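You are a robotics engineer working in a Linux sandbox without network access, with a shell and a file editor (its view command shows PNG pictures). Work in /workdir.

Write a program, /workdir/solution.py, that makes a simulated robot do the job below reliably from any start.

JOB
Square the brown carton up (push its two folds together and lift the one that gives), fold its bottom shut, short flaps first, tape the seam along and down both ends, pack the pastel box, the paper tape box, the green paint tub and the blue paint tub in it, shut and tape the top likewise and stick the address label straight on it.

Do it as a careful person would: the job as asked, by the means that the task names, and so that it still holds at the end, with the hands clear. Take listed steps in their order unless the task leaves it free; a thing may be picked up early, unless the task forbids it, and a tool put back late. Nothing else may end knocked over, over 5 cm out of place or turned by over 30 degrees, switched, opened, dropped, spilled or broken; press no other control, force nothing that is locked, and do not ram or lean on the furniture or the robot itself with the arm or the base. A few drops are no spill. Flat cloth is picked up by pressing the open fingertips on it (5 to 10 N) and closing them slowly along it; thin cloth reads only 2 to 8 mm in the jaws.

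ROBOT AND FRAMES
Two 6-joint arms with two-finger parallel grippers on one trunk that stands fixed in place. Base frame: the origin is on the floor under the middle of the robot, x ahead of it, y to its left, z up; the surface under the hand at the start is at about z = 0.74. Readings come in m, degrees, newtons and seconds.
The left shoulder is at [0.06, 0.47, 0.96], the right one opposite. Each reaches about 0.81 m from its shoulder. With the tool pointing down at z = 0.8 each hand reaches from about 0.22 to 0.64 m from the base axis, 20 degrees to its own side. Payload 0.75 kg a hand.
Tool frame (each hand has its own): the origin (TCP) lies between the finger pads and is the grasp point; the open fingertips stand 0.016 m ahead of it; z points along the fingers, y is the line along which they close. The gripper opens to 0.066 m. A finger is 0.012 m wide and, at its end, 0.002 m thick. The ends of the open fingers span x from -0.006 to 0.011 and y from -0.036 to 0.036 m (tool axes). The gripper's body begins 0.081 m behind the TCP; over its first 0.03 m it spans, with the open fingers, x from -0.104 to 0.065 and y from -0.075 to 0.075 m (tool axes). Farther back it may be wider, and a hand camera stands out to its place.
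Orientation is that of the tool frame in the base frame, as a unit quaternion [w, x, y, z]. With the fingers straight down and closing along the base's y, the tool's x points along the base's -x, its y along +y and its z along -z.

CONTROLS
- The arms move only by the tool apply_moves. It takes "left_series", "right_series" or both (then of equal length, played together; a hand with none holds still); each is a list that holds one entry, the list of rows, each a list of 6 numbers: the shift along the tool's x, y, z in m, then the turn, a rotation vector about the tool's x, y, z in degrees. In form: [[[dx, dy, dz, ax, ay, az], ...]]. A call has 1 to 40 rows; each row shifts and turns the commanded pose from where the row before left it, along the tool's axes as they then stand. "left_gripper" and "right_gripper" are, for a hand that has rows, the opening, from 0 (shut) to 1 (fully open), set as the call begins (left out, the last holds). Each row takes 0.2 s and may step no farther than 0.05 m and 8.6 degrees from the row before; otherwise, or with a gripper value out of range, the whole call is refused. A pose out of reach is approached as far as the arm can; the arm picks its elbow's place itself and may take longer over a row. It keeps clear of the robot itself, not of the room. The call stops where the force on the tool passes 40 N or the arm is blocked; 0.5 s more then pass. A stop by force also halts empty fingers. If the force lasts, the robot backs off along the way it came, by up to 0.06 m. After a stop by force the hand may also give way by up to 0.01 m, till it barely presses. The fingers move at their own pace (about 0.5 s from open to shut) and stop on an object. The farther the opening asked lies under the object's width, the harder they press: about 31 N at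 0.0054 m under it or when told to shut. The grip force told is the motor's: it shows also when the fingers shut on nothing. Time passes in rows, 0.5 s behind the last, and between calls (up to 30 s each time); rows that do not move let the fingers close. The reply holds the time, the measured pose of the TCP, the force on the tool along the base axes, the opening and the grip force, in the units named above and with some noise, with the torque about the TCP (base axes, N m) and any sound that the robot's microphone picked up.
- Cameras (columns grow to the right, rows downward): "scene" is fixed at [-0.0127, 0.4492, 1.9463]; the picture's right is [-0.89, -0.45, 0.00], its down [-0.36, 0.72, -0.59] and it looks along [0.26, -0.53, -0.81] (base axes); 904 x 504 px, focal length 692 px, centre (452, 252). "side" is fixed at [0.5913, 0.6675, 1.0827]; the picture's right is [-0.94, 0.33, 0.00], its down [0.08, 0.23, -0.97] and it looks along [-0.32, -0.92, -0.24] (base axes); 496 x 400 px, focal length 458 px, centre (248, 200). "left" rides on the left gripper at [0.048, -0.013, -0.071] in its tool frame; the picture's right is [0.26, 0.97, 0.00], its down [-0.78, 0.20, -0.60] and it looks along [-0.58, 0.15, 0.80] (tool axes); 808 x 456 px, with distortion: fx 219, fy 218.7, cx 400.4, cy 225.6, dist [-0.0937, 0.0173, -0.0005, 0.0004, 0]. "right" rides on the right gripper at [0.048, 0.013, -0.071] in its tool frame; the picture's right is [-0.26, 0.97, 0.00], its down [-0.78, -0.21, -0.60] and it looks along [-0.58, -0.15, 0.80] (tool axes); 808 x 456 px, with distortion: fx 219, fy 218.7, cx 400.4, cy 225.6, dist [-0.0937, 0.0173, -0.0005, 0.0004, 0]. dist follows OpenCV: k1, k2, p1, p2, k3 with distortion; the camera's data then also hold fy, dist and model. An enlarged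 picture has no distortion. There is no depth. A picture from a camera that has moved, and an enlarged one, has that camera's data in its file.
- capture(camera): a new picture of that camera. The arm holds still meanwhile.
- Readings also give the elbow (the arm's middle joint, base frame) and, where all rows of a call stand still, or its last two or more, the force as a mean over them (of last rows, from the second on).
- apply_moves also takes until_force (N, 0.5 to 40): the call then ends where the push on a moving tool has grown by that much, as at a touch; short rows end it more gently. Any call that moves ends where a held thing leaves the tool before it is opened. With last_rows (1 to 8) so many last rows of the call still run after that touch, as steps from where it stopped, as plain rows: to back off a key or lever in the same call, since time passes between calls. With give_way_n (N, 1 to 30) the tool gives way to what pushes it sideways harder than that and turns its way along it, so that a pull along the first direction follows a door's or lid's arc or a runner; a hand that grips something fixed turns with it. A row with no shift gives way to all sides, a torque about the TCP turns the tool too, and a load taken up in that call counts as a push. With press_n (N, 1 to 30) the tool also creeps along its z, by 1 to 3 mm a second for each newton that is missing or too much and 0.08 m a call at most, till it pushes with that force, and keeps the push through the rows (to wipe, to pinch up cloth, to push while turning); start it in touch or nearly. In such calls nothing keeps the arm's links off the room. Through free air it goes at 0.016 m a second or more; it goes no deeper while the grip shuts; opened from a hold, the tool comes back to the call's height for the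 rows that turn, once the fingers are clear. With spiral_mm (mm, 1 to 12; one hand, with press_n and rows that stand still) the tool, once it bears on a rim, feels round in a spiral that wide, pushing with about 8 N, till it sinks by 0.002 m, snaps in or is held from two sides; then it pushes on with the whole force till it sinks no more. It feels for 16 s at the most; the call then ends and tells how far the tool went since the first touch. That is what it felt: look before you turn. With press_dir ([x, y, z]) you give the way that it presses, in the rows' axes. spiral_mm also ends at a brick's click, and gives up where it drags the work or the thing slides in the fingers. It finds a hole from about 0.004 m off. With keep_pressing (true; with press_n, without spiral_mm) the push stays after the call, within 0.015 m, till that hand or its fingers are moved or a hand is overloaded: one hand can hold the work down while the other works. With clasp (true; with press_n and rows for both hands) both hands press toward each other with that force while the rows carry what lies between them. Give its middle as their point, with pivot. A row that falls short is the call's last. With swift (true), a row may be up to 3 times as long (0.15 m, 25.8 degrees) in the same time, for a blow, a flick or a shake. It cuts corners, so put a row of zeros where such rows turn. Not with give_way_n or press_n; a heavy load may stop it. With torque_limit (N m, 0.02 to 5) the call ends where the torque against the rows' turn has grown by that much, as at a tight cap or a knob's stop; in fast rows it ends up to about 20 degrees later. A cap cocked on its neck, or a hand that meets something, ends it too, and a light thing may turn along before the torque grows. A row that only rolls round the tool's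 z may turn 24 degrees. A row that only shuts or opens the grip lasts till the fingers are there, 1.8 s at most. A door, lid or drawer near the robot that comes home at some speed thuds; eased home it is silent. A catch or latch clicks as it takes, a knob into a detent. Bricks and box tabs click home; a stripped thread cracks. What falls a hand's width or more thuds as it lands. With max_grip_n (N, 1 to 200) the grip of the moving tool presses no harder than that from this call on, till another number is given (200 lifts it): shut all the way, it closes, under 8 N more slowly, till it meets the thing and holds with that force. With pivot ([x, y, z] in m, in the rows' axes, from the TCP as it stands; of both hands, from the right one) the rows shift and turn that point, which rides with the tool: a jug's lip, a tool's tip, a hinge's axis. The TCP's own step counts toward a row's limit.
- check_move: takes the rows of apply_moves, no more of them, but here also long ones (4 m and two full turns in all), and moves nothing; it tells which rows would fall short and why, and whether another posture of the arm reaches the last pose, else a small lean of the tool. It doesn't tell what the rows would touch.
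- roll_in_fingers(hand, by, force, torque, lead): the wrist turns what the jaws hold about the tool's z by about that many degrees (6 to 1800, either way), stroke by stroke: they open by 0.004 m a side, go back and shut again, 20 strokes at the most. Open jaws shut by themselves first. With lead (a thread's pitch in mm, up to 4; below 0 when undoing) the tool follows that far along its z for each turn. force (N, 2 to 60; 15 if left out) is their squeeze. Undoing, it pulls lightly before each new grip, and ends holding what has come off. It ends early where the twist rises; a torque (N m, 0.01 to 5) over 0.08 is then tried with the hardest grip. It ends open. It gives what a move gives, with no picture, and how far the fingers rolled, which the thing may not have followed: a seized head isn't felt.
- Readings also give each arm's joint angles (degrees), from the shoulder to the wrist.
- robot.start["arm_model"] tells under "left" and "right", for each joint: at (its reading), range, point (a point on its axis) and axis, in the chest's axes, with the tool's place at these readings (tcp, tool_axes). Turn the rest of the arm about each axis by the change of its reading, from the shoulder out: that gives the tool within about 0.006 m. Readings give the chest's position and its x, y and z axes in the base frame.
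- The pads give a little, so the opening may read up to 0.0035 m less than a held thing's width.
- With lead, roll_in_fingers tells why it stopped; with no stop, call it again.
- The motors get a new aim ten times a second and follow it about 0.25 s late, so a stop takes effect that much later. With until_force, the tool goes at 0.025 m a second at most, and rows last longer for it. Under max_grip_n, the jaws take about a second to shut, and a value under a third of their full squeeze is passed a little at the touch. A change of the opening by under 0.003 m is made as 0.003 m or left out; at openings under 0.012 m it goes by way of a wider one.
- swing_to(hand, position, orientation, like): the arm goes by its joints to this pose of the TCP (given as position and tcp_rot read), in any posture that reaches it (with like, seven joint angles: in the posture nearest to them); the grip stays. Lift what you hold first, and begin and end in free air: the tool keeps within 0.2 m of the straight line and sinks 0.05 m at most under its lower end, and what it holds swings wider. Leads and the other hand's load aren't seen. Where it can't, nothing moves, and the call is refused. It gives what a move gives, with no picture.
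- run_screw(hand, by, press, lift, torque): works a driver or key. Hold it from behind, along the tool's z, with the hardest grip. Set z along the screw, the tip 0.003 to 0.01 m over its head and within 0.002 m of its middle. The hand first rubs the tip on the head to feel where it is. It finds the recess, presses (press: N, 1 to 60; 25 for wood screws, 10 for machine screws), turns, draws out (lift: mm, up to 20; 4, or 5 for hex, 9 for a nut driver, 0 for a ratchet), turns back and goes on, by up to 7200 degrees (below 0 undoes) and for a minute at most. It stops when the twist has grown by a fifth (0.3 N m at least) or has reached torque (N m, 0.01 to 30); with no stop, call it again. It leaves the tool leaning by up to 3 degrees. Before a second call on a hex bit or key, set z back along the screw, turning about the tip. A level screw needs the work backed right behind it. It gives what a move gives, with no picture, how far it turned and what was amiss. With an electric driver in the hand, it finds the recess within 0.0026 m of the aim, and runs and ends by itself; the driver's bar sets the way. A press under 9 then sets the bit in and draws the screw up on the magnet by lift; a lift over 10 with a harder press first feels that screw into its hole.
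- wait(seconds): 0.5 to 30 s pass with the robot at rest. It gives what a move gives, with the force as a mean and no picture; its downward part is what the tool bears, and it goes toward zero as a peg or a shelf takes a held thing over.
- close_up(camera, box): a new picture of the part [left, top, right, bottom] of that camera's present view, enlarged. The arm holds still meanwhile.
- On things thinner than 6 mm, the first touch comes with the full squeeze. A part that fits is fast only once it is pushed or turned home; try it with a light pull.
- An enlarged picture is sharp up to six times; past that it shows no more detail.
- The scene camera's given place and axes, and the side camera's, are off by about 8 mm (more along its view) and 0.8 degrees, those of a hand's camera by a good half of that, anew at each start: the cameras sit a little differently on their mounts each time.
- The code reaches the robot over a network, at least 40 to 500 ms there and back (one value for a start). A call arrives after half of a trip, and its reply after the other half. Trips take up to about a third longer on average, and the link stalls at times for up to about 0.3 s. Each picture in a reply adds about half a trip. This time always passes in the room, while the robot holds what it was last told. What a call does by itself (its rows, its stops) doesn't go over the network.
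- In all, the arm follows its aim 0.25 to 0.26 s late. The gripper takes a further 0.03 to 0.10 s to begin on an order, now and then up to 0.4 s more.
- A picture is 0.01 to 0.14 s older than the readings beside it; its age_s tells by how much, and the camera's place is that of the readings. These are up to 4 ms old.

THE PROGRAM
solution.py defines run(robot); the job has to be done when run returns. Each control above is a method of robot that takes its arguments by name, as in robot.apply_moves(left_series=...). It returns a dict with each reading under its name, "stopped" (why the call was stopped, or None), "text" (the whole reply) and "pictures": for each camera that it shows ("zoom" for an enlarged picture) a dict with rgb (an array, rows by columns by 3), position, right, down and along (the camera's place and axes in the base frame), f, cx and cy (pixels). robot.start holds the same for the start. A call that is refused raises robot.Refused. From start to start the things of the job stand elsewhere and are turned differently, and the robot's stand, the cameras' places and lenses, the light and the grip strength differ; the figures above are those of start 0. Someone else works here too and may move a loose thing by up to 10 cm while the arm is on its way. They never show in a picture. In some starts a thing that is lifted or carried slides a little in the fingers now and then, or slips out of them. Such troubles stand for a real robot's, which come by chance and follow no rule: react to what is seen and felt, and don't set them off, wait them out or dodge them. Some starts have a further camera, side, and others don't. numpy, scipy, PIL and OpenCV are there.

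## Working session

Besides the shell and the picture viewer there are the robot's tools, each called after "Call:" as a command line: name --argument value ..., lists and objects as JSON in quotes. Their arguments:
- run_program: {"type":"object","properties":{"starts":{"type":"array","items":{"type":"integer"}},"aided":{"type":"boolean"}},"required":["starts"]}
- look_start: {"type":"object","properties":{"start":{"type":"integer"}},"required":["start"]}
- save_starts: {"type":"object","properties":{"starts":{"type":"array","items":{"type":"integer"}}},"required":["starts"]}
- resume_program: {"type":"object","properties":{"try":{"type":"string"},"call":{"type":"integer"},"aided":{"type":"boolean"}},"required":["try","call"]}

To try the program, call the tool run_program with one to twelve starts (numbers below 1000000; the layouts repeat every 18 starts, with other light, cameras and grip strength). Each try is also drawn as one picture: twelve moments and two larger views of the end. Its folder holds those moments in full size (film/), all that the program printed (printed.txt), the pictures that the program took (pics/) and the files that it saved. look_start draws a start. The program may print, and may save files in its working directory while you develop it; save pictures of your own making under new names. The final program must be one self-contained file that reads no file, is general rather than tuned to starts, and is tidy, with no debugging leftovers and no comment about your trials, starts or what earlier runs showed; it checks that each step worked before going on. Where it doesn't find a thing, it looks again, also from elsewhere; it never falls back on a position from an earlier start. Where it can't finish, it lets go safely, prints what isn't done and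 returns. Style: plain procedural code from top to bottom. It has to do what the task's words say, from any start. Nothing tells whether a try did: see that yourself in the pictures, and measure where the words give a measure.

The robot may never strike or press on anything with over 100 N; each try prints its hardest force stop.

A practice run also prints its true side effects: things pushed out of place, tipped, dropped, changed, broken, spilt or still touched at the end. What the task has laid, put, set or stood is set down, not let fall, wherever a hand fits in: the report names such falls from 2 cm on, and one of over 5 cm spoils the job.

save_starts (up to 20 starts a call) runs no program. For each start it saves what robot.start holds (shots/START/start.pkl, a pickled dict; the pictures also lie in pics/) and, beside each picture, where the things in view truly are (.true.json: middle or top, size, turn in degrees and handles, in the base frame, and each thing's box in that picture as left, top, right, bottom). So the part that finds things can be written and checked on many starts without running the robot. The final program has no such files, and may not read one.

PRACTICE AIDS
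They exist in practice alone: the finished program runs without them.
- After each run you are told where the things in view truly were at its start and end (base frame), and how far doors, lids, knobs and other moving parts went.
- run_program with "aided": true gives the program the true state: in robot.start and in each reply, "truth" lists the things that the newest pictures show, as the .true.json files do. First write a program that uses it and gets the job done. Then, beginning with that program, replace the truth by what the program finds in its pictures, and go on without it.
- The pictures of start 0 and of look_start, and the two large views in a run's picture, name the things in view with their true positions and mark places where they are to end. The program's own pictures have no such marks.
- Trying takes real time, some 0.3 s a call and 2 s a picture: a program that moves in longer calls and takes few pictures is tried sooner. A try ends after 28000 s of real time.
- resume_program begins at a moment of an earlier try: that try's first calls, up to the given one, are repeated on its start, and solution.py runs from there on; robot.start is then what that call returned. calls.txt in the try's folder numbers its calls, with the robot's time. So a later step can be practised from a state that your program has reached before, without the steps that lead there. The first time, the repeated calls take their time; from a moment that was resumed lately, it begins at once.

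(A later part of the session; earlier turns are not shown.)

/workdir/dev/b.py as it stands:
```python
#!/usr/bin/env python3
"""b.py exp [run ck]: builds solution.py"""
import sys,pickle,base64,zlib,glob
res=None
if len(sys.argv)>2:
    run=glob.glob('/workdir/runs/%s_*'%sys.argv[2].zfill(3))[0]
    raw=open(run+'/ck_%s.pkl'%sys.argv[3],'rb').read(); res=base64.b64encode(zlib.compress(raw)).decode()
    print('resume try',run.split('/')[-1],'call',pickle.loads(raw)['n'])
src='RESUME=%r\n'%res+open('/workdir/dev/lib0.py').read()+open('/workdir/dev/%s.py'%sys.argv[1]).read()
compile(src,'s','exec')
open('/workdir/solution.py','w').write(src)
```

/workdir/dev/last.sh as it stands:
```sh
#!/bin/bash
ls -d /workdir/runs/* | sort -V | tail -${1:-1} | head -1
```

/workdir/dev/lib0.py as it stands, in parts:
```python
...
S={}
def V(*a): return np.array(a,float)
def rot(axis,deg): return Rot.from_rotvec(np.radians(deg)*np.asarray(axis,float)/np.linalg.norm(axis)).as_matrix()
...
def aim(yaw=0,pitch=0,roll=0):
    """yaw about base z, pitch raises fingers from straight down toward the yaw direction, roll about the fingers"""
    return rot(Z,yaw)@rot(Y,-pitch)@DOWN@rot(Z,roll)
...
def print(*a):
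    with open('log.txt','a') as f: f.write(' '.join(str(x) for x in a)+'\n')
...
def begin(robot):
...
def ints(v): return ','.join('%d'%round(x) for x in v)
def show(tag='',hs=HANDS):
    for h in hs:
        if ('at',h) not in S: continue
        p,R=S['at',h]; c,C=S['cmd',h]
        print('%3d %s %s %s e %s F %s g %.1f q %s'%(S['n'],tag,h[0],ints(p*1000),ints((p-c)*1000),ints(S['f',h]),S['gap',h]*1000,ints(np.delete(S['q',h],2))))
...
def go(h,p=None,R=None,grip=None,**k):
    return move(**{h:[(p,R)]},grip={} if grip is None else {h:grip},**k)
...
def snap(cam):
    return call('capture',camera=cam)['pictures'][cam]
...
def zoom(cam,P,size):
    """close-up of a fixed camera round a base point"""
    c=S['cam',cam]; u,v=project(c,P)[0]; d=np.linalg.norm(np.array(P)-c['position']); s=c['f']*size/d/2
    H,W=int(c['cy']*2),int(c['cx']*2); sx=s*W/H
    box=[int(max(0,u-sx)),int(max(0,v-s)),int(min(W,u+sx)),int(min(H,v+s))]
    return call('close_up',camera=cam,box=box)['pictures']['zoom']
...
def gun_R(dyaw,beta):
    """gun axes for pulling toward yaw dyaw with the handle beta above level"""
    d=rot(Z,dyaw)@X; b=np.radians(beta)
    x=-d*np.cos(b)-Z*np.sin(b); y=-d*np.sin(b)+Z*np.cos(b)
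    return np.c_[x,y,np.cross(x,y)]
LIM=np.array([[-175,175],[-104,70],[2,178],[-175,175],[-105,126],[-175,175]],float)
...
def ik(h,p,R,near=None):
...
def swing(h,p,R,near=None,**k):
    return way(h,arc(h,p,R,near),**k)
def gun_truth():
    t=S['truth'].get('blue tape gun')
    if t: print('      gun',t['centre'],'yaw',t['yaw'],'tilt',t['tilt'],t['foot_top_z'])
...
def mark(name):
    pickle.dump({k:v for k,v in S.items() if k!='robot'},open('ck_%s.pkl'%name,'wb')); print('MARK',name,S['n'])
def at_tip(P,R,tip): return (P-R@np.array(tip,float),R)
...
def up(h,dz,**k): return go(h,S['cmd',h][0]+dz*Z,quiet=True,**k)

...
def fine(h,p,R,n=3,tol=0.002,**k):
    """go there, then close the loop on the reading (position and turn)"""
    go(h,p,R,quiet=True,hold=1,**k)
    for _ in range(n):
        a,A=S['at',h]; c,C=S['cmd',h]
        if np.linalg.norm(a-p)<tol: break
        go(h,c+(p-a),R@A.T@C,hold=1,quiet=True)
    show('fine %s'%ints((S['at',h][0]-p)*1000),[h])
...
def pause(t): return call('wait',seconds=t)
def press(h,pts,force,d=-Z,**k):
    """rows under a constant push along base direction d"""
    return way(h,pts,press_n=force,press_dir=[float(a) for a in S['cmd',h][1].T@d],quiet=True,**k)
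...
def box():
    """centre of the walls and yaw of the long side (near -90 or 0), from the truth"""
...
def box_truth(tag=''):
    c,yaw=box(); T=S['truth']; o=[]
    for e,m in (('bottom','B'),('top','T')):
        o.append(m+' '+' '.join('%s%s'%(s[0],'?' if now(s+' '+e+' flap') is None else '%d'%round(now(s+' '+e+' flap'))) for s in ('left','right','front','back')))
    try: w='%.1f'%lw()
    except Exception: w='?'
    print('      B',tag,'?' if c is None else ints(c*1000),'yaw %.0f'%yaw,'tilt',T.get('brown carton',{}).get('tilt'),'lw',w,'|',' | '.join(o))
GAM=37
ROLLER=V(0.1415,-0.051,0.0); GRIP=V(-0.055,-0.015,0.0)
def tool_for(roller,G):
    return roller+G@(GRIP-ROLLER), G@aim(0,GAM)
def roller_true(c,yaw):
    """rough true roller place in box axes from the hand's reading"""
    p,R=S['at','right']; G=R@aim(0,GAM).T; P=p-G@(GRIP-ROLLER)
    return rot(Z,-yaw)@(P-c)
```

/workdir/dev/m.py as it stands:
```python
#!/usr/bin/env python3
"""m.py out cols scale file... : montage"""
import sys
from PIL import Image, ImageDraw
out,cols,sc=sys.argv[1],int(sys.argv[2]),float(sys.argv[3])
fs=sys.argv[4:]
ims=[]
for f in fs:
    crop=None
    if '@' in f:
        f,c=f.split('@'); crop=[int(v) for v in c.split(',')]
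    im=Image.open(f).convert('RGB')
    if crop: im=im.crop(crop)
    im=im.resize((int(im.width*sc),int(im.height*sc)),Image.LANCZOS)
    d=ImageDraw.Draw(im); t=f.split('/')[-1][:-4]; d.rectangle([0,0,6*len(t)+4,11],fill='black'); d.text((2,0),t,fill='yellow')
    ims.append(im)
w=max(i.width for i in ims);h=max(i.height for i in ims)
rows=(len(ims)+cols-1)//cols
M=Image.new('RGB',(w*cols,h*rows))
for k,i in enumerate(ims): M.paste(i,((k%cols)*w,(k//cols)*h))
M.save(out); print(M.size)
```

View /workdir/pics/a.png

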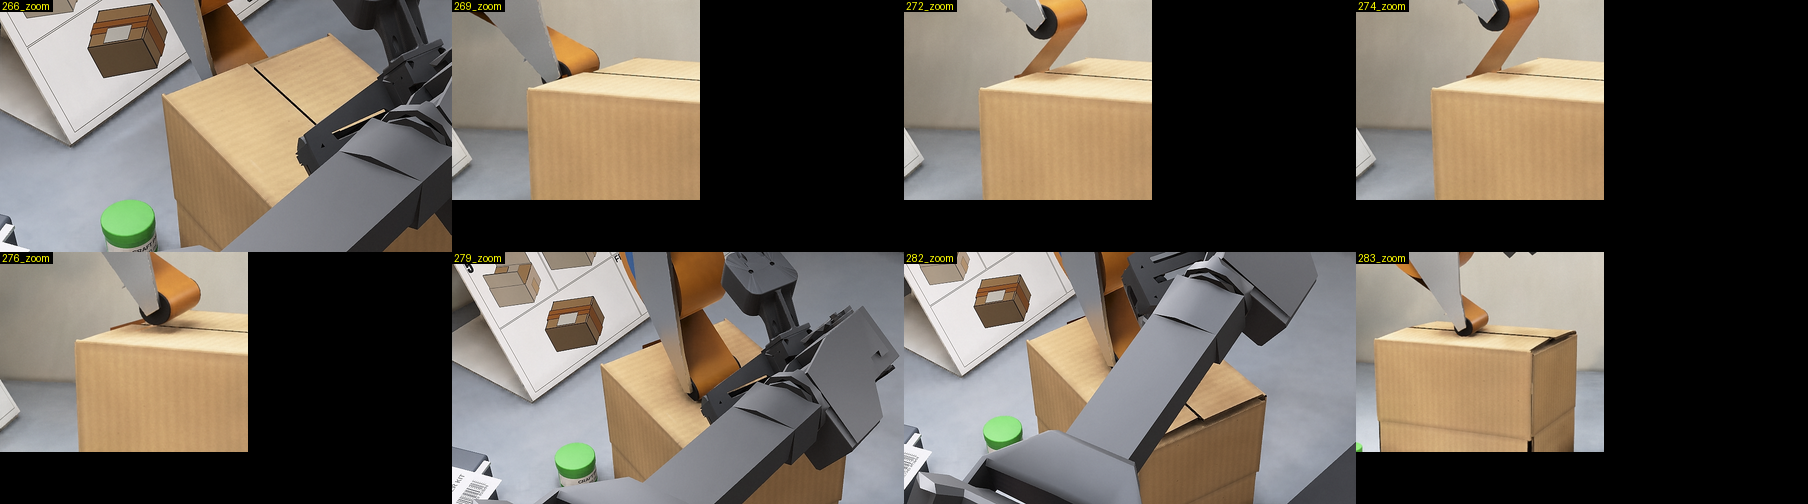

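```bash
cd /workdir; cat > dev/e27.py <<'E'
def run(robot):
    begin(robot)
    c,yaw=box(); u=rot(Z,yaw)@X; v=np.cross(Z,u)
    def st(tag):
        print('   ',tag,'roller',ints(roller_true(c,yaw)*1000)); gun_truth()
    p,R=S['cmd','right']; G=R@aim(0,GAM).T; P=p-G@(GRIP-ROLLER)
    go('right',*tool_for(P-0.03*Z+0.008*u,gun_R(yaw+180,85)),step=0.004,turn=2,hold=2); st('turned'); zoom('side',c+0.09*u+0.05*Z,0.12)
    for k in range(8):
        r=go('right',S['cmd','right'][0]-0.005*Z,step=0.003,hold=1); st('down')
        if 'heard' in r['text']: break
    zoom('side',c+0.09*u+0.05*Z,0.12)
    go('right',S['cmd','right'][0]-0.006*Z,step=0.003,hold=1); st('down')
    mark('a')
    for k in range(4):
        r=go('right',S['cmd','right'][0]-0.02*u,step=0.005); st('roll')
    zoom('scene',c+0.05*u+0.05*Z,0.25); zoom('side',c+0.05*u+0.05*Z,0.2); box_truth()
    mark('b')
    up('left',0.12,step=0.01); box_truth('holder off'); show(); zoom('scene',c+0.05*Z,0.25); zoom('side',c+0.03*Z,0.25)
    pause(5); box_truth()
    mark('c')
E
python3 dev/b.py e27 47 a
```

```text
resume try 047_start7 call 222
```

Call:
resume_program --try "047_start7" --call 222 --aided true

```text
start 7: the program ran to its end; ended at 540 s after 22 calls; force stops 0; side effects: kit gun is still touched; kit paint blue is still touched; kit pastels is still touched; picture: runs/048_start7/film.png
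truly, at the start (base frame, m): brown carton middle [0.351, -0.136, 0.742], turned -66.0 degrees; pastel box middle [0.305, 0.077, 0.75], turned -4.0 degrees; brown carton inside top [0.311, -0.154, 0.813], turned -66.0 degrees; paper tape box middle [0.4, 0.196, 0.755], turned -26.0 degrees; green paint tub middle [0.51, -0.047, 0.76], turned -75.0 degrees; blue paint tub middle [0.429, 0.042, 0.76], turned 22.0 degrees; address label middle [0.535, 0.093, 0.815], turned -66.0 degrees; brown carton back wall middle [0.407, -0.264, 0.751], turned to 178.0 degrees (shut 90.0, open 0.0); brown carton back top flap middle [0.486, -0.23, 0.751], turned to 0.0 degrees (shut 90.0, open 0.0); brown carton back bottom flap middle [0.328, -0.299, 0.751], turned to 0.0 degrees (shut 90.0, open 0.0); brown carton front top flap middle [0.431, -0.102, 0.742], turned to 0.0 degrees (shut 90.0, open 0.0); brown carton left wall middle [0.339, -0.108, 0.748], turned to 2.0 degrees (shut 90.0, open 0.0); brown carton front bottom flap middle [0.272, -0.17, 0.742], turned to 0.0 degrees (shut 90.0, open 0.0); brown carton left top flap middle [0.415, -0.076, 0.748], turned to 0.0 degrees (shut 90.0, open 0.0); blue tape gun middle [0.437, -0.494, 0.769], turned 4.0 degrees; brown carton left bottom flap middle [0.264, -0.141, 0.748], turned to 0.0 degrees (shut 90.0, open 0.0)
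truly, at the end (base frame, m): brown carton middle [0.334, -0.193, 0.861], turned -13.0 degrees; pastel box middle [0.065, 0.208, 0.843], turned -91.0 degrees; brown carton inside top [0.35, -0.124, 0.906], turned -13.0 degrees; paper tape box middle [0.4, 0.196, 0.755], turned -26.0 degrees; green paint tub middle [0.51, -0.047, 0.76], turned -75.0 degrees; blue paint tub middle [0.067, 0.115, 0.853], turned -19.0 degrees; address label middle [0.535, 0.093, 0.815], turned -66.0 degrees; blue tape gun middle [0.414, -0.118, 1.074], turned -35.0 degrees; brown carton left bottom flap middle [0.288, -0.111, 0.901], turned to 101.0 degrees (shut 90.0, open 0.0); brown carton back bottom flap middle [0.364, -0.09, 0.911], turned to 90.7 degrees (shut 90.0, open 0.0); brown carton front bottom flap middle [0.342, -0.159, 0.911], turned to 90.2 degrees (shut 90.0, open 0.0); brown carton left wall middle [0.254, -0.102, 0.861], turned to 87.2 degrees (shut 90.0, open 0.0); brown carton right bottom flap middle [0.419, -0.137, 0.902], turned to 99.2 degrees (shut 90.0, open 0.0); brown carton back wall middle [0.372, -0.055, 0.861], turned to 92.8 degrees (shut 90.0, open 0.0); brown carton right wall middle [0.453, -0.146, 0.861], turned to 87.2 degrees (shut 90.0, open 0.0); brown carton left top flap middle [0.254, -0.102, 0.779], turned to 0.0 degrees (shut 90.0, open 0.0)
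truly, parts that move: brown carton back wall turns from 90 (shut) to 0 (open) degrees: 178 at the start, 92.8 to 178 on the way, 92.8 at the end; brown carton back top flap turns from 90 (shut) to 0 (open) degrees: 0 at the start, 0 to 0 on the way, 0 at the end; brown carton back bottom flap turns from 90 (shut) to 0 (open) degrees: 0 at the start, 0 to 90.7 on the way, 90.7 at the end; brown carton front top flap turns from 90 (shut) to 0 (open) degrees: 0 at the start, 0 to 0 on the way, 0 at the end; brown carton left wall turns from 90 (shut) to 0 (open) degrees: 2 at the start, 2 to 87.2 on the way, 87.2 at the end; brown carton front bottom flap turns from 90 (shut) to 0 (open) degrees: 0 at the start, 0 to 90.2 on the way, 90.2 at the end; brown carton left top flap turns from 90 (shut) to 0 (open) degrees: 0 at the start, 0 to 0 on the way, 0 at the end; brown carton left bottom flap turns from 90 (shut) to 0 (open) degrees: 0 at the start, 0 to 101 on the way, 101 at the end
```

```bash
cd /workdir; d=$(dev/last.sh); cat $d/log.txt | cut -c1-160; python3 dev/m.py pics/a.png 3 0.6 $d/pics/*zoom.png
```

```text
   >>  ['heard: rip']
223  r 458,-112,1123 e -2,8,-11 F 16,8,6 g 21.7 q 30,10,79,41,56,117
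    turned roller 81,22,64
      gun [0.481, -0.127, 1.071] yaw -49.0 tilt 86 [0.911, 1.231]
225  r 457,-112,1124 e -3,7,-6 F 14,7,9 g 21.7 q 30,10,80,41,55,117
    down roller 81,22,64
      gun [0.48, -0.127, 1.072] yaw -45.0 tilt 86 [0.911, 1.232]
226  r 456,-112,1123 e -3,8,-1 F 13,7,11 g 21.7 q 30,9,81,42,55,116
    down roller 82,23,63
      gun [0.48, -0.127, 1.072] yaw -42.0 tilt 87 [0.911, 1.232]
227  r 456,-112,1124 e -4,7,4 F 12,7,13 g 21.7 q 30,9,82,42,54,115
    down roller 82,25,63
      gun [0.479, -0.127, 1.072] yaw -40.0 tilt 87 [0.911, 1.232]
228  r 455,-113,1123 e -5,7,9 F 11,5,14 g 21.7 q 30,9,82,43,53,114
    down roller 82,26,63
      gun [0.479, -0.127, 1.072] yaw -40.0 tilt 87 [0.911, 1.233]
229  r 455,-113,1123 e -5,7,14 F 11,7,16 g 21.7 q 30,8,83,44,52,114
    down roller 82,28,63
      gun [0.478, -0.127, 1.072] yaw -39.0 tilt 87 [0.911, 1.233]
230  r 454,-113,1123 e -6,7,19 F 10,5,18 g 21.7 q 30,8,84,44,52,113
    down roller 82,30,63
      gun [0.478, -0.127, 1.072] yaw -39.0 tilt 87 [0.911, 1.233]
231  r 455,-112,1123 e -5,8,23 F 10,5,21 g 21.7 q 30,8,84,45,51,112
    down roller 83,33,63
      gun [0.478, -0.127, 1.072] yaw -41.0 tilt 87 [0.911, 1.233]
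232  r 454,-112,1123 e -6,7,28 F 8,4,22 g 21.7 q 30,8,85,46,50,111
    down roller 83,34,62
      gun [0.477, -0.128, 1.072] yaw -39.0 tilt 87 [0.911, 1.233]
234  r 453,-112,1122 e -7,8,34 F 10,6,25 g 21.7 q 30,7,86,47,49,110
    down roller 84,37,62
      gun [0.477, -0.128, 1.072] yaw -40.0 tilt 87 [0.911, 1.233]
MARK a 234
235  r 438,-111,1123 e -2,5,34 F 14,6,26 g 21.7 q 32,4,90,47,47,109
    roll roller 76,35,62
      gun [0.466, -0.126, 1.074] yaw -28.0 tilt 87 [0.91, 1.237]
   >>  ['heard: rip']
236  r 420,-107,1122 e -1,4,34 F 14,4,26 g 22.0 q 34,2,93,46,45,109
    roll roller 62,34,62
      gun [0.45, -0.124, 1.075] yaw -29.0 tilt 86 [0.91, 1.24]
237  r 399,-102,1120 e -2,5,31 F 12,6,24 g 22.8 q 36,0,96,45,43,110
    roll roller 42,34,59
      gun [0.433, -0.119, 1.076] yaw -29.0 tilt 84 [0.909, 1.243]
238  r 378,-98,1114 e -4,5,26 F 11,8,22 g 24.3 q 39,-3,100,44,40,111
    roll roller 21,32,54
      gun [0.415, -0.117, 1.075] yaw -31.0 tilt 81 [0.907, 1.243]
      B  355,-117,861 yaw -12 tilt 90 lw 87.2 | B l101 r99 f90 b91 | T l0 r? f? b?
MARK b 240
      B holder off 354,-122,861 yaw -12 tilt 90 lw 87.2 | B l101 r99 f90 b91 | T l0 r? f? b?
241  l 288,-108,1032 e 1,-2,-32 F -5,25,-7 g 65.7 q 80,47,32,-37,83,66
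241  r 377,-97,1113 e -5,5,25 F 7,6,20 g 24.3 q 39,-3,100,43,40,111
      B  354,-124,861 yaw -12 tilt 90 lw 87.2 | B l101 r99 f90 b91 | T l0 r? f? b?
MARK c 244
(1626, 906)
```

View /workdir/pics/a.png

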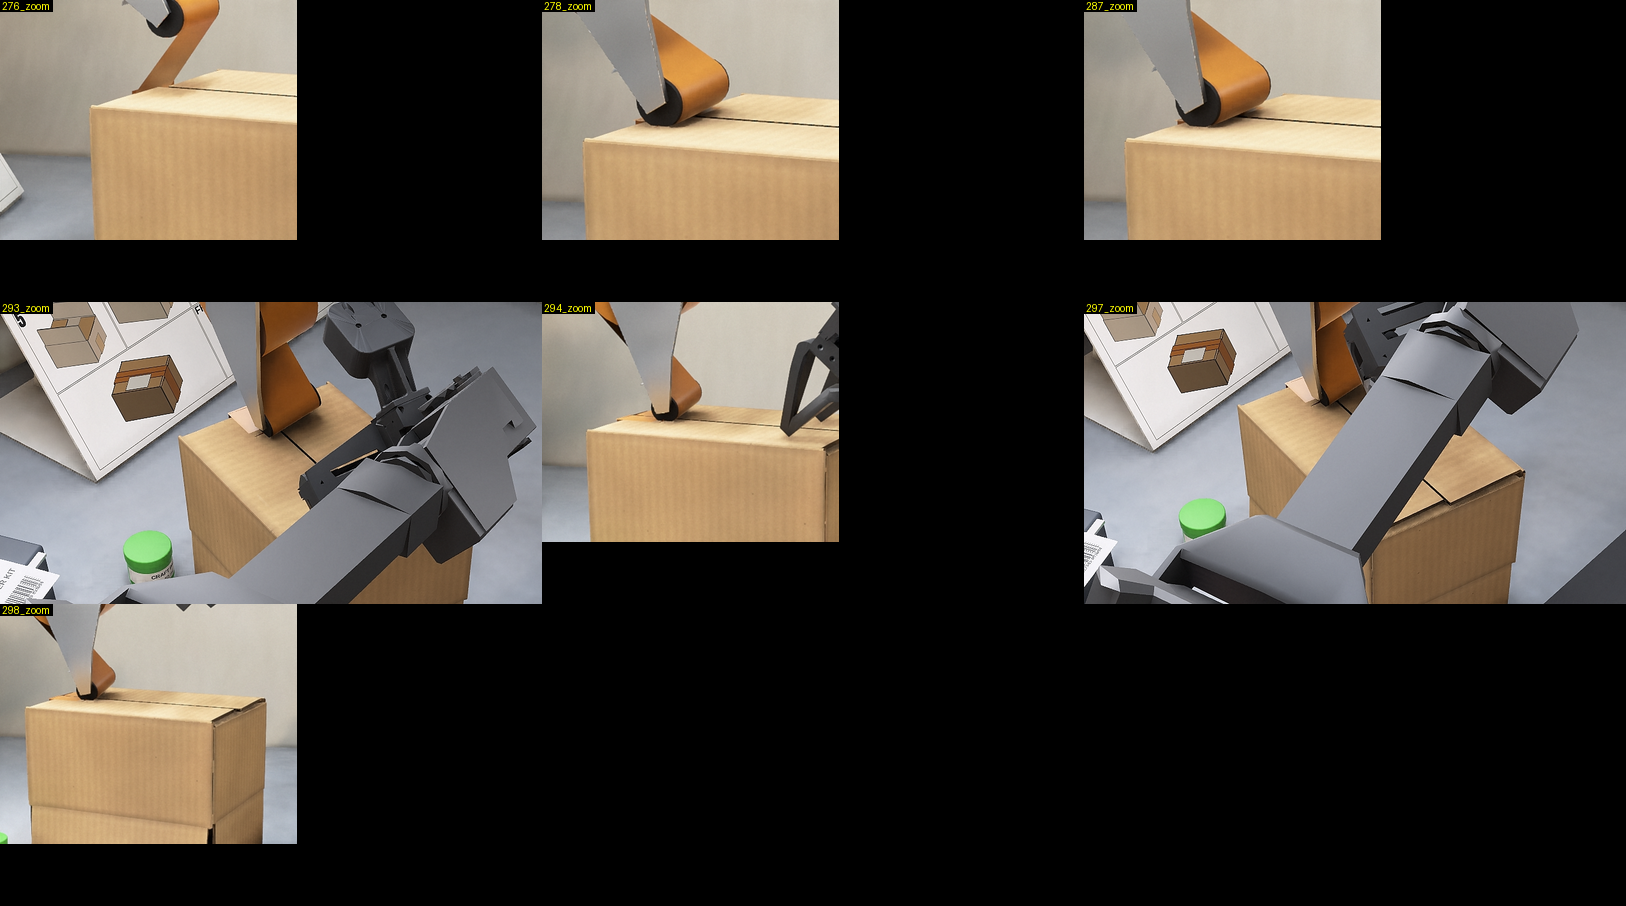

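```bash
cd /workdir
cat > dev/e28.py <<'E'
def run(robot):
    begin(robot)
    c,yaw=box(); u=rot(Z,yaw)@X; v=np.cross(Z,u); T=(0.002,0,0.016)
    def st(tag):
        print('   ',tag,'roller',ints(roller_true(c,yaw)*1000)); gun_truth()
    def to(pu,pz,be,pv=0.016,**k):
        r=go('right',*tool_for(c+pu*u+pv*v+pz*Z,gun_R(yaw+180,be)),step=0.005,turn=2,**k); st('to %d %d %d'%(pu*1000,pz*1000,be)); return r
    to(0.04,0.056,80)
    R=aim(yaw-90,62); H=c+0.05*v+0.0545*Z
    go('left',S['at','left'][0]+0.12*v,quiet=True)
    swing('left',*at_tip(H+0.05*Z+0.04*v,R,T),quiet=True); fine('left',*at_tip(H+0.012*Z,R,T))
    press('left',[(None,None)],10,hold=12,keep_pressing=True); show('pressed',['left']); box_truth('pressed'); snap('left'); snap('scene')
    mark('a')
    to(0.0,0.056,72); to(-0.04,0.056,60); to(-0.08,0.056,45); box_truth(); zoom('side',c-0.08*u+0.05*Z,0.2)
    to(-0.10,0.056,35); zoom('side',c-0.1*u+0.05*Z,0.15)
    mark('b')
    to(-0.115,0.052,28); to(-0.118,0.04,25);  zoom('side',c-0.1*u+0.05*Z,0.15)
    to(-0.108,0.02,25); to(-0.106,0.0,25); to(-0.106,-0.025,25); zoom('side',c-0.1*u+0.02*Z,0.2); box_truth()
    mark('c')
    for be in (35,42,48,54,60):
        r=to(-0.108,-0.022,be)
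        if 'snap' in r['text']: break
    zoom('side',c-0.1*u+0.02*Z,0.2); box_truth()
    mark('d')
    to(-0.16,-0.01,50); zoom('side',c-0.1*u+0.02*Z,0.2); zoom('scene',c,0.3)
E
python3 dev/b.py e28 48 c
```

```text
resume try 048_start7 call 244
```

Call:
resume_program --try "048_start7" --call 244 --aided true

```text
start 7: the program ran to its end; ended at 574 s after 32 calls; force stops 0; side effects: kit gun is still touched; kit paint blue is still touched; kit pastels is still touched; picture: runs/049_start7/film.png
truly, at the start (base frame, m): brown carton middle [0.351, -0.136, 0.742], turned -66.0 degrees; pastel box middle [0.305, 0.077, 0.75], turned -4.0 degrees; brown carton inside top [0.311, -0.154, 0.813], turned -66.0 degrees; paper tape box middle [0.4, 0.196, 0.755], turned -26.0 degrees; green paint tub middle [0.51, -0.047, 0.76], turned -75.0 degrees; blue paint tub middle [0.429, 0.042, 0.76], turned 22.0 degrees; address label middle [0.535, 0.093, 0.815], turned -66.0 degrees; brown carton back wall middle [0.407, -0.264, 0.751], turned to 178.0 degrees (shut 90.0, open 0.0); brown carton back top flap middle [0.486, -0.23, 0.751], turned to 0.0 degrees (shut 90.0, open 0.0); brown carton back bottom flap middle [0.328, -0.299, 0.751], turned to 0.0 degrees (shut 90.0, open 0.0); brown carton front top flap middle [0.431, -0.102, 0.742], turned to 0.0 degrees (shut 90.0, open 0.0); brown carton left wall middle [0.339, -0.108, 0.748], turned to 2.0 degrees (shut 90.0, open 0.0); brown carton front bottom flap middle [0.272, -0.17, 0.742], turned to 0.0 degrees (shut 90.0, open 0.0); brown carton left top flap middle [0.415, -0.076, 0.748], turned to 0.0 degrees (shut 90.0, open 0.0); blue tape gun middle [0.437, -0.494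, 0.769], turned 4.0 degrees; brown carton left bottom flap middle [0.264, -0.141, 0.748], turned to 0.0 degrees (shut 90.0, open 0.0)
truly, at the end (base frame, m): brown carton middle [0.335, -0.19, 0.861], turned -13.0 degrees; pastel box middle [0.066, 0.208, 0.843], turned -91.0 degrees; brown carton inside top [0.351, -0.12, 0.906], turned -13.0 degrees; paper tape box middle [0.4, 0.196, 0.755], turned -26.0 degrees; green paint tub middle [0.51, -0.047, 0.76], turned -75.0 degrees; blue paint tub middle [0.068, 0.115, 0.853], turned -19.0 degrees; address label middle [0.535, 0.093, 0.815], turned -66.0 degrees; blue tape gun middle [0.274, -0.1, 1.062], turned -24.0 degrees; brown carton back bottom flap middle [0.365, -0.087, 0.912], turned to 90.6 degrees (shut 90.0, open 0.0); brown carton right bottom flap middle [0.419, -0.134, 0.902], turned to 99.2 degrees (shut 90.0, open 0.0); brown carton front bottom flap middle [0.343, -0.156, 0.912], turned to 90.4 degrees (shut 90.0, open 0.0); brown carton back wall middle [0.373, -0.052, 0.861], turned to 92.8 degrees (shut 90.0, open 0.0); brown carton right wall middle [0.453, -0.143, 0.861], turned to 87.2 degrees (shut 90.0, open 0.0); brown carton left bottom flap middle [0.288, -0.108, 0.901], turned to 101.0 degrees (shut 90.0, open 0.0); brown carton left wall middle [0.255, -0.099, 0.861], turned to 87.2 degrees (shut 90.0, open 0.0); brown carton right top flap middle [0.453, -0.143, 0.779], turned to 0.0 degrees (shut 90.0, open 0.0)
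truly, parts that move: brown carton back wall turns from 90 (shut) to 0 (open) degrees: 178 at the start, 92.8 to 178 on the way, 92.8 at the end; brown carton back top flap turns from 90 (shut) to 0 (open) degrees: 0 at the start, 0 to 0.4 on the way, 0.4 at the end; brown carton back bottom flap turns from 90 (shut) to 0 (open) degrees: 0 at the start, 0 to 90.7 on the way, 90.6 at the end; brown carton front top flap turns from 90 (shut) to 0 (open) degrees: 0 at the start, 0 to 0 on the way, 0 at the end; brown carton left wall turns from 90 (shut) to 0 (open) degrees: 2 at the start, 2 to 87.2 on the way, 87.2 at the end; brown carton front bottom flap turns from 90 (shut) to 0 (open) degrees: 0 at the start, 0 to 90.4 on the way, 90.4 at the end; brown carton left top flap turns from 90 (shut) to 0 (open) degrees: 0 at the start, 0 to 0 on the way, 0 at the end; brown carton left bottom flap turns from 90 (shut) to 0 (open) degrees: 0 at the start, 0 to 101 on the way, 101 at the end
```

```bash
cd /workdir; d=$(dev/last.sh); cat $d/log.txt | cut -c1-160; python3 dev/m.py pics/a.png 4 0.6 $(ls $d/pics/*zoom.png | tail -7) $(ls $d/pics/*left.png | tail -1)
```

```text
245  r 389,-113,1118 e -8,4,1 F -6,-3,-4 g 22.8 q 37,-3,98,38,43,114
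    to 40 56 80 roller 40,16,57
      gun [0.422, -0.132, 1.075] yaw -32.0 tilt 83 [0.908, 1.243]
   >>  ["left hand out of reach, approached as far as the arm can: row 18 (row 18: the arm can't take that pose from this posture; short by 0.003 m and 3.0 degr
   >>  ["left hand out of reach, approached as far as the arm can: row 1 (row 1: the arm can't take that pose from this posture; short by 0.016 m and 8.0 degree
   >>  ["left hand out of reach, approached as far as the arm can: row 1 (row 1: the arm can't take that pose from this posture; short by 0.019 m and 8.0 degree
   >>  ["left hand out of reach, approached as far as the arm can: row 1 (row 1: the arm can't take that pose from this posture; short by 0.017 m and 8.0 degree
   >>  ["left hand out of reach, approached as far as the arm can: row 1 (row 1: the arm can't take that pose from this posture; short by 0.017 m and 7.0 degree
251 fine 50,-17,93 l 417,-79,1029 e 0,0,0 F -5,5,4 g 65.7 q 57,26,84,-105,0,107
   >>  ['left hand out of reach, approached as far as the arm can: row 7 (row 7: joint 4, 6 at its end (1 is at the shoulder); short by 0.0 m and 0.0 degrees)',
252 pressed l 417,-82,1004 e 0,0,0 F -2,3,4 g 65.7 q 57,28,86,-170,4,172
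      B pressed 354,-122,861 yaw -13 tilt 90 lw 87.2 | B l101 r99 f90 b91 | T l? r0 f? b?
MARK a 254
   >>  ['heard: rip, rip']
255  r 328,-98,1115 e -3,4,0 F 10,8,10 g 22.0 q 49,-11,108,22,31,126
    to 0 56 72 roller 7,17,58
      gun [0.365, -0.118, 1.075] yaw -27.0 tilt 83 [0.907, 1.243]
   >>  ['heard: rip']
256  r 249,-82,1102 e -4,3,-3 F 7,9,7 g 22.0 q 69,-17,118,-29,23,173
    to -40 56 60 roller -31,17,58
      gun [0.294, -0.105, 1.068] yaw -24.0 tilt 82 [0.906, 1.23]
   >>  ['right hand out of reach, approached as far as the arm can: row 1 (row 1: joint 6 at its end (1 is at the shoulder); short by 0.005 m and 1.0 degrees)']
257 stop r 248,-82,1102 e 79,-15,21 F 7,9,6 g 22.0 q 70,-17,118,-30,23,174
    to -80 56 45 roller -32,17,58
      gun [0.293, -0.105, 1.068] yaw -24.0 tilt 82 [0.906, 1.23]
      B  354,-122,861 yaw -13 tilt 90 lw 87.2 | B l101 r99 f90 b91 | T l? r0 f? b?
   >>  ['right hand out of reach, approached as far as the arm can: row 2 (row 2: joint 6 at its end (1 is at the shoulder); short by 0.007 m and 1.0 degrees)']
259 stop r 246,-81,1101 e 123,-25,42 F 6,9,5 g 22.0 q 70,-17,119,-31,24,174
    to -100 56 35 roller -33,16,58
      gun [0.291, -0.104, 1.068] yaw -24.0 tilt 82 [0.906, 1.229]
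MARK b 260
   >>  ['right hand out of reach, approached as far as the arm can: row 2 (row 2: joint 6 at its end (1 is at the shoulder); short by 0.008 m and 1.0 degrees)']
261 stop r 243,-81,1101 e 151,-31,64 F 3,10,6 g 22.0 q 70,-17,119,-32,24,175
    to -115 52 28 roller -34,15,58
      gun [0.289, -0.104, 1.067] yaw -24.0 tilt 82 [0.906, 1.229]
   >>  ['right hand out of reach, approached as far as the arm can: row 2 (row 2: joint 6 at its end (1 is at the shoulder); short by 0.007 m and 1.0 degrees)']
262 stop r 240,-81,1100 e 157,-33,83 F 7,9,5 g 22.0 q 71,-17,119,-32,24,174
    to -118 40 25 roller -36,15,58
      gun [0.287, -0.103, 1.067] yaw -24.0 tilt 81 [0.906, 1.228]
   >>  ['right hand out of reach, approached as far as the arm can: row 1 (row 1: joint 6 at its end (1 is at the shoulder); short by 0.004 m and 1.0 degrees)']
264 stop r 239,-80,1100 e 147,-30,103 F 6,8,5 g 22.0 q 71,-17,119,-32,24,174
    to -108 20 25 roller -36,15,58
      gun [0.286, -0.103, 1.067] yaw -24.0 tilt 81 [0.906, 1.228]
   >>  ['right hand out of reach, approached as far as the arm can: row 2 (row 2: joint 6 at its end (1 is at the shoulder); short by 0.007 m and 1.0 degrees)']
265 stop r 237,-80,1098 e 142,-30,122 F 3,11,7 g 22.0 q 71,-17,119,-32,24,174
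    to -106 0 25 roller -37,15,57
      gun [0.284, -0.103, 1.066] yaw -23.0 tilt 81 [0.906, 1.227]
   >>  ['right hand out of reach, approached as far as the arm can: row 2 (row 2: joint 6 at its end (1 is at the shoulder); short by 0.007 m and 1.0 degrees)']
266 stop r 235,-81,1098 e 134,-29,139 F 4,11,9 g 22.0 q 72,-18,120,-32,24,174
    to -106 -25 25 roller -37,14,57
      gun [0.282, -0.103, 1.066] yaw -23.0 tilt 81 [0.906, 1.226]
      B  354,-121,861 yaw -13 tilt 90 lw 87.2 | B l101 r99 f90 b91 | T l? r0 f? b?
MARK c 267
   >>  ['right hand out of reach, approached as far as the arm can: row 2 (row 2: joint 6 at its end (1 is at the shoulder); short by 0.007 m and 1.0 degrees)']
268 stop r 232,-80,1096 e 118,-25,115 F 2,8,9 g 22.0 q 72,-18,120,-34,23,174
    to -108 -22 35 roller -37,16,57
      gun [0.281, -0.102, 1.065] yaw -23.0 tilt 80 [0.906, 1.225]
   >>  ['right hand out of reach, approached as far as the arm can: row 2 (row 2: joint 6 at its end (1 is at the shoulder); short by 0.007 m and 1.0 degrees)']
269 stop r 231,-79,1095 e 99,-21,98 F 2,9,9 g 22.0 q 72,-18,120,-33,23,174
    to -108 -22 42 roller -38,17,56
      gun [0.28, -0.101, 1.065] yaw -23.0 tilt 80 [0.905, 1.224]
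   >>  ['right hand out of reach, approached as far as the arm can: row 2 (row 2: joint 6 at its end (1 is at the shoulder); short by 0.007 m and 1.0 degrees)']
270 stop r 230,-79,1095 e 81,-16,86 F 4,8,8 g 22.4 q 72,-18,120,-33,23,174
    to -108 -22 48 roller -39,17,56
      gun [0.279, -0.101, 1.064] yaw -23.0 tilt 80 [0.905, 1.223]
   >>  ['right hand out of reach, approached as far as the arm can: row 2 (row 2: joint 6 at its end (1 is at the shoulder); short by 0.007 m and 1.0 degrees)']
271 stop r 227,-78,1093 e 60,-12,74 F 1,10,9 g 22.4 q 73,-18,121,-34,22,174
    to -108 -22 54 roller -41,18,55
      gun [0.276, -0.1, 1.063] yaw -23.0 tilt 79 [0.905, 1.222]
   >>  ['right hand out of reach, approached as far as the arm can: row 2 (row 2: joint 6 at its end (1 is at the shoulder); short by 0.007 m and 1.0 degrees)']
272 stop r 225,-78,1090 e 39,-8,63 F 0,10,11 g 22.8 q 72,-18,121,-33,22,173
    to -108 -22 60 roller -45,18,51
      gun [0.275, -0.1, 1.062] yaw -24.0 tilt 77 [0.905, 1.22]
      B  354,-121,861 yaw -13 tilt 90 lw 87.2 | B l101 r99 f90 b91 | T l? r0 f? b?
MARK d 273
   >>  ['right hand out of reach, approached as far as the arm can: row 2 (row 2: joint 6 at its end (1 is at the shoulder); short by 0.007 m and 1.0 degrees)']
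274 stop r 224,-78,1090 e 120,-26,65 F 3,9,7 g 22.8 q 73,-18,121,-33,22,173
    to -160 -10 50 roller -46,18,50
      gun [0.274, -0.1, 1.062] yaw -24.0 tilt 77 [0.905, 1.219]
(2168, 604)
```

```bash
cd /workdir; cat > dev/plan1.py <<'E'
import sys,builtins; sys.path.insert(0,'dev')
from lib0 import *
print=builtins.print
def path(c,yaw,top,b0=110,b1=30,b2=55):
    u=rot(Z,yaw)@X; W=[(0.112,-0.045,b0),(0.112,0.012,b0),(0.085,0.012,85),(0.0,0.012,75),(-0.1,0.012,55),(-0.112,0.0,b1),(-0.112,-0.075,b1),(-0.112,-0.075,b2)]
    out=[]
    for a,b in zip(W,W[1:]):
        for k in range(6):
            pu,pz,be=V(*a)+(V(*b)-V(*a))*k/5
            out.append(tool_for(V(c[0],c[1],top)+pu*u+pz*Z,gun_R(yaw+180,be)))
    return out
def track(h,P):
    best=None
    for ref in (V(0,0,90,0,80,0),V(0,0,90,-130,-69,-60),V(0,0,90,130,-69,60)):
        q=ik(h,*P[0],ref); Q=[]
        if q is None: return None
        for p,R in P:
            n=ik(h,p,R,q)
            if n is None: return None
            a=n.copy(); b=n.copy(); b[3]+=180;b[4]*=-1;b[5]+=180
            for x in (a,b):
                for j in (3,5): x[j]=q[j]+(x[j]-q[j]+180)%360-180
            q=min((a,b),key=lambda x:np.abs(x-q)[3:].sum()); Q.append(q)
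        Q=np.array(Q); m=min((Q-LIM[:,0]).min(),(LIM[:,1]-Q).min())
        if best is None or m>best[0]: best=(m,Q)
    return best
if __name__=='__main__':
  for c in ((0.33,-0.1),(0.33,-0.18),(0.33,-0.02),(0.38,-0.12)):
    for yaw in (30,15,0,-15,-30,-45,-60,-75):
        s='%s %4d'%(c,yaw)
        for top in (0.9155,0.845):
            r=track('right',path(c,yaw,top))
            if r is None: s+=' | none'.ljust(50); continue
            m,Q=r; s+=' | m%4d q3 %3d..%3d q4 %4d..%4d |q5|>%2d q6 %4d..%4d'%(m,Q[:,2].min(),Q[:,2].max(),Q[:,3].min(),Q[:,3].max(),np.abs(Q[:,4]).min(),Q[:,5].min(),Q[:,5].max())
        print(s)
E
python3 dev/plan1.py
```

```text
(0.33, -0.1)   30 | none                                            | none                                           
(0.33, -0.1)   15 | none                                            | none                                           
(0.33, -0.1)    0 | none                                            | m-103 q3  34..148 q4 -126..  55 |q5|>10 q6   90.. 278
(0.33, -0.1)  -15 | m -71 q3  57..125 q4  -90..  55 |q5|>28 q6  117.. 246 | m -88 q3  69..132 q4  -97..  59 |q5|>15 q6  104.. 263
(0.33, -0.1)  -30 | m -64 q3  82..108 q4  -80..  58 |q5|>31 q6  118.. 239 | m -80 q3  92..117 q4  -83..  66 |q5|>18 q6  105.. 255
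(0.33, -0.1)  -45 | m -62 q3  62..109 q4  -73..  60 |q5|>33 q6  121.. 237 | m -74 q3  68..117 q4  -74..  75 |q5|>19 q6  102.. 249
(0.33, -0.1)  -60 | none                                            | none                                           
(0.33, -0.1)  -75 | none                                            | none                                           
(0.33, -0.18)   30 | none                                            | none                                           
(0.33, -0.18)   15 | none                                            | none                                           
(0.33, -0.18)    0 | m -79 q3  31..157 q4  -94..  56 |q5|>20 q6   94.. 254 | m-106 q3  50..162 q4 -120..  57 |q5|>15 q6   80.. 281
(0.33, -0.18)  -15 | m -76 q3  64..140 q4  -88..  56 |q5|>30 q6  106.. 251 | m -94 q3  75..147 q4  -98..  59 |q5|>16 q6   93.. 269
(0.33, -0.18)  -30 | m -70 q3  85..125 q4  -80..  59 |q5|>32 q6  111.. 245 | m -88 q3  95..131 q4  -85..  64 |q5|>18 q6   98.. 263
(0.33, -0.18)  -45 | m -69 q3  88..115 q4  -74..  61 |q5|>33 q6  112.. 244 | m -81 q3  93..127 q4 -256..-108 |q5|>19 q6  -82..  78
(0.33, -0.18)  -60 | m -68 q3  60..126 q4  -71..  61 |q5|>35 q6  119.. 243 | m -75 q3  66..134 q4 -250..-100 |q5|>20 q6  -83..  74
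(0.33, -0.18)  -75 | none                                            | none                                           
(0.33, -0.02)   30 | none                                            | none                                           
(0.33, -0.02)   15 | none                                            | none                                           
(0.33, -0.02)    0 | none                                            | none                                           
(0.33, -0.02)  -15 | m -63 q3  41..108 q4  -89..  53 |q5|>30 q6  128.. 238 | m -79 q3  57..114 q4  -95..  57 |q5|>17 q6  117.. 254
(0.33, -0.02)  -30 | m -56 q3  68.. 91 q4  -78..  55 |q5|>34 q6  127.. 231 | m -70 q3  73..102 q4  -81..  64 |q5|>20 q6  113.. 245
(0.33, -0.02)  -45 | none                                            | none                                           
(0.33, -0.02)  -60 | none                                            | none                                           
(0.33, -0.02)  -75 | none                                            | none                                           
(0.38, -0.12)   30 | none                                            | none                                           
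(0.38, -0.12)   15 | none                                            | none                                           
(0.38, -0.12)    0 | none                                            | none                                           
(0.38, -0.12)  -15 | m -74 q3  31..130 q4  -97..  54 |q5|>26 q6  113.. 249 | m -93 q3  50..136 q4 -108..  57 |q5|>13 q6  100.. 268
(0.38, -0.12)  -30 | m -65 q3  68..113 q4  -85..  56 |q5|>31 q6  120.. 240 | m -82 q3  79..119 q4  -89..  62 |q5|>17 q6  108.. 257
(0.38, -0.12)  -45 | m -62 q3  72..102 q4  -76..  59 |q5|>32 q6  121.. 237 | m -75 q3  78..113 q4  -78..  70 |q5|>19 q6  105.. 250
(0.38, -0.12)  -60 | none                                            | m -68 q3  34..123 q4  -72..  81 |q5|>19 q6  102.. 243
(0.38, -0.12)  -75 | none                                            | none                                           
```

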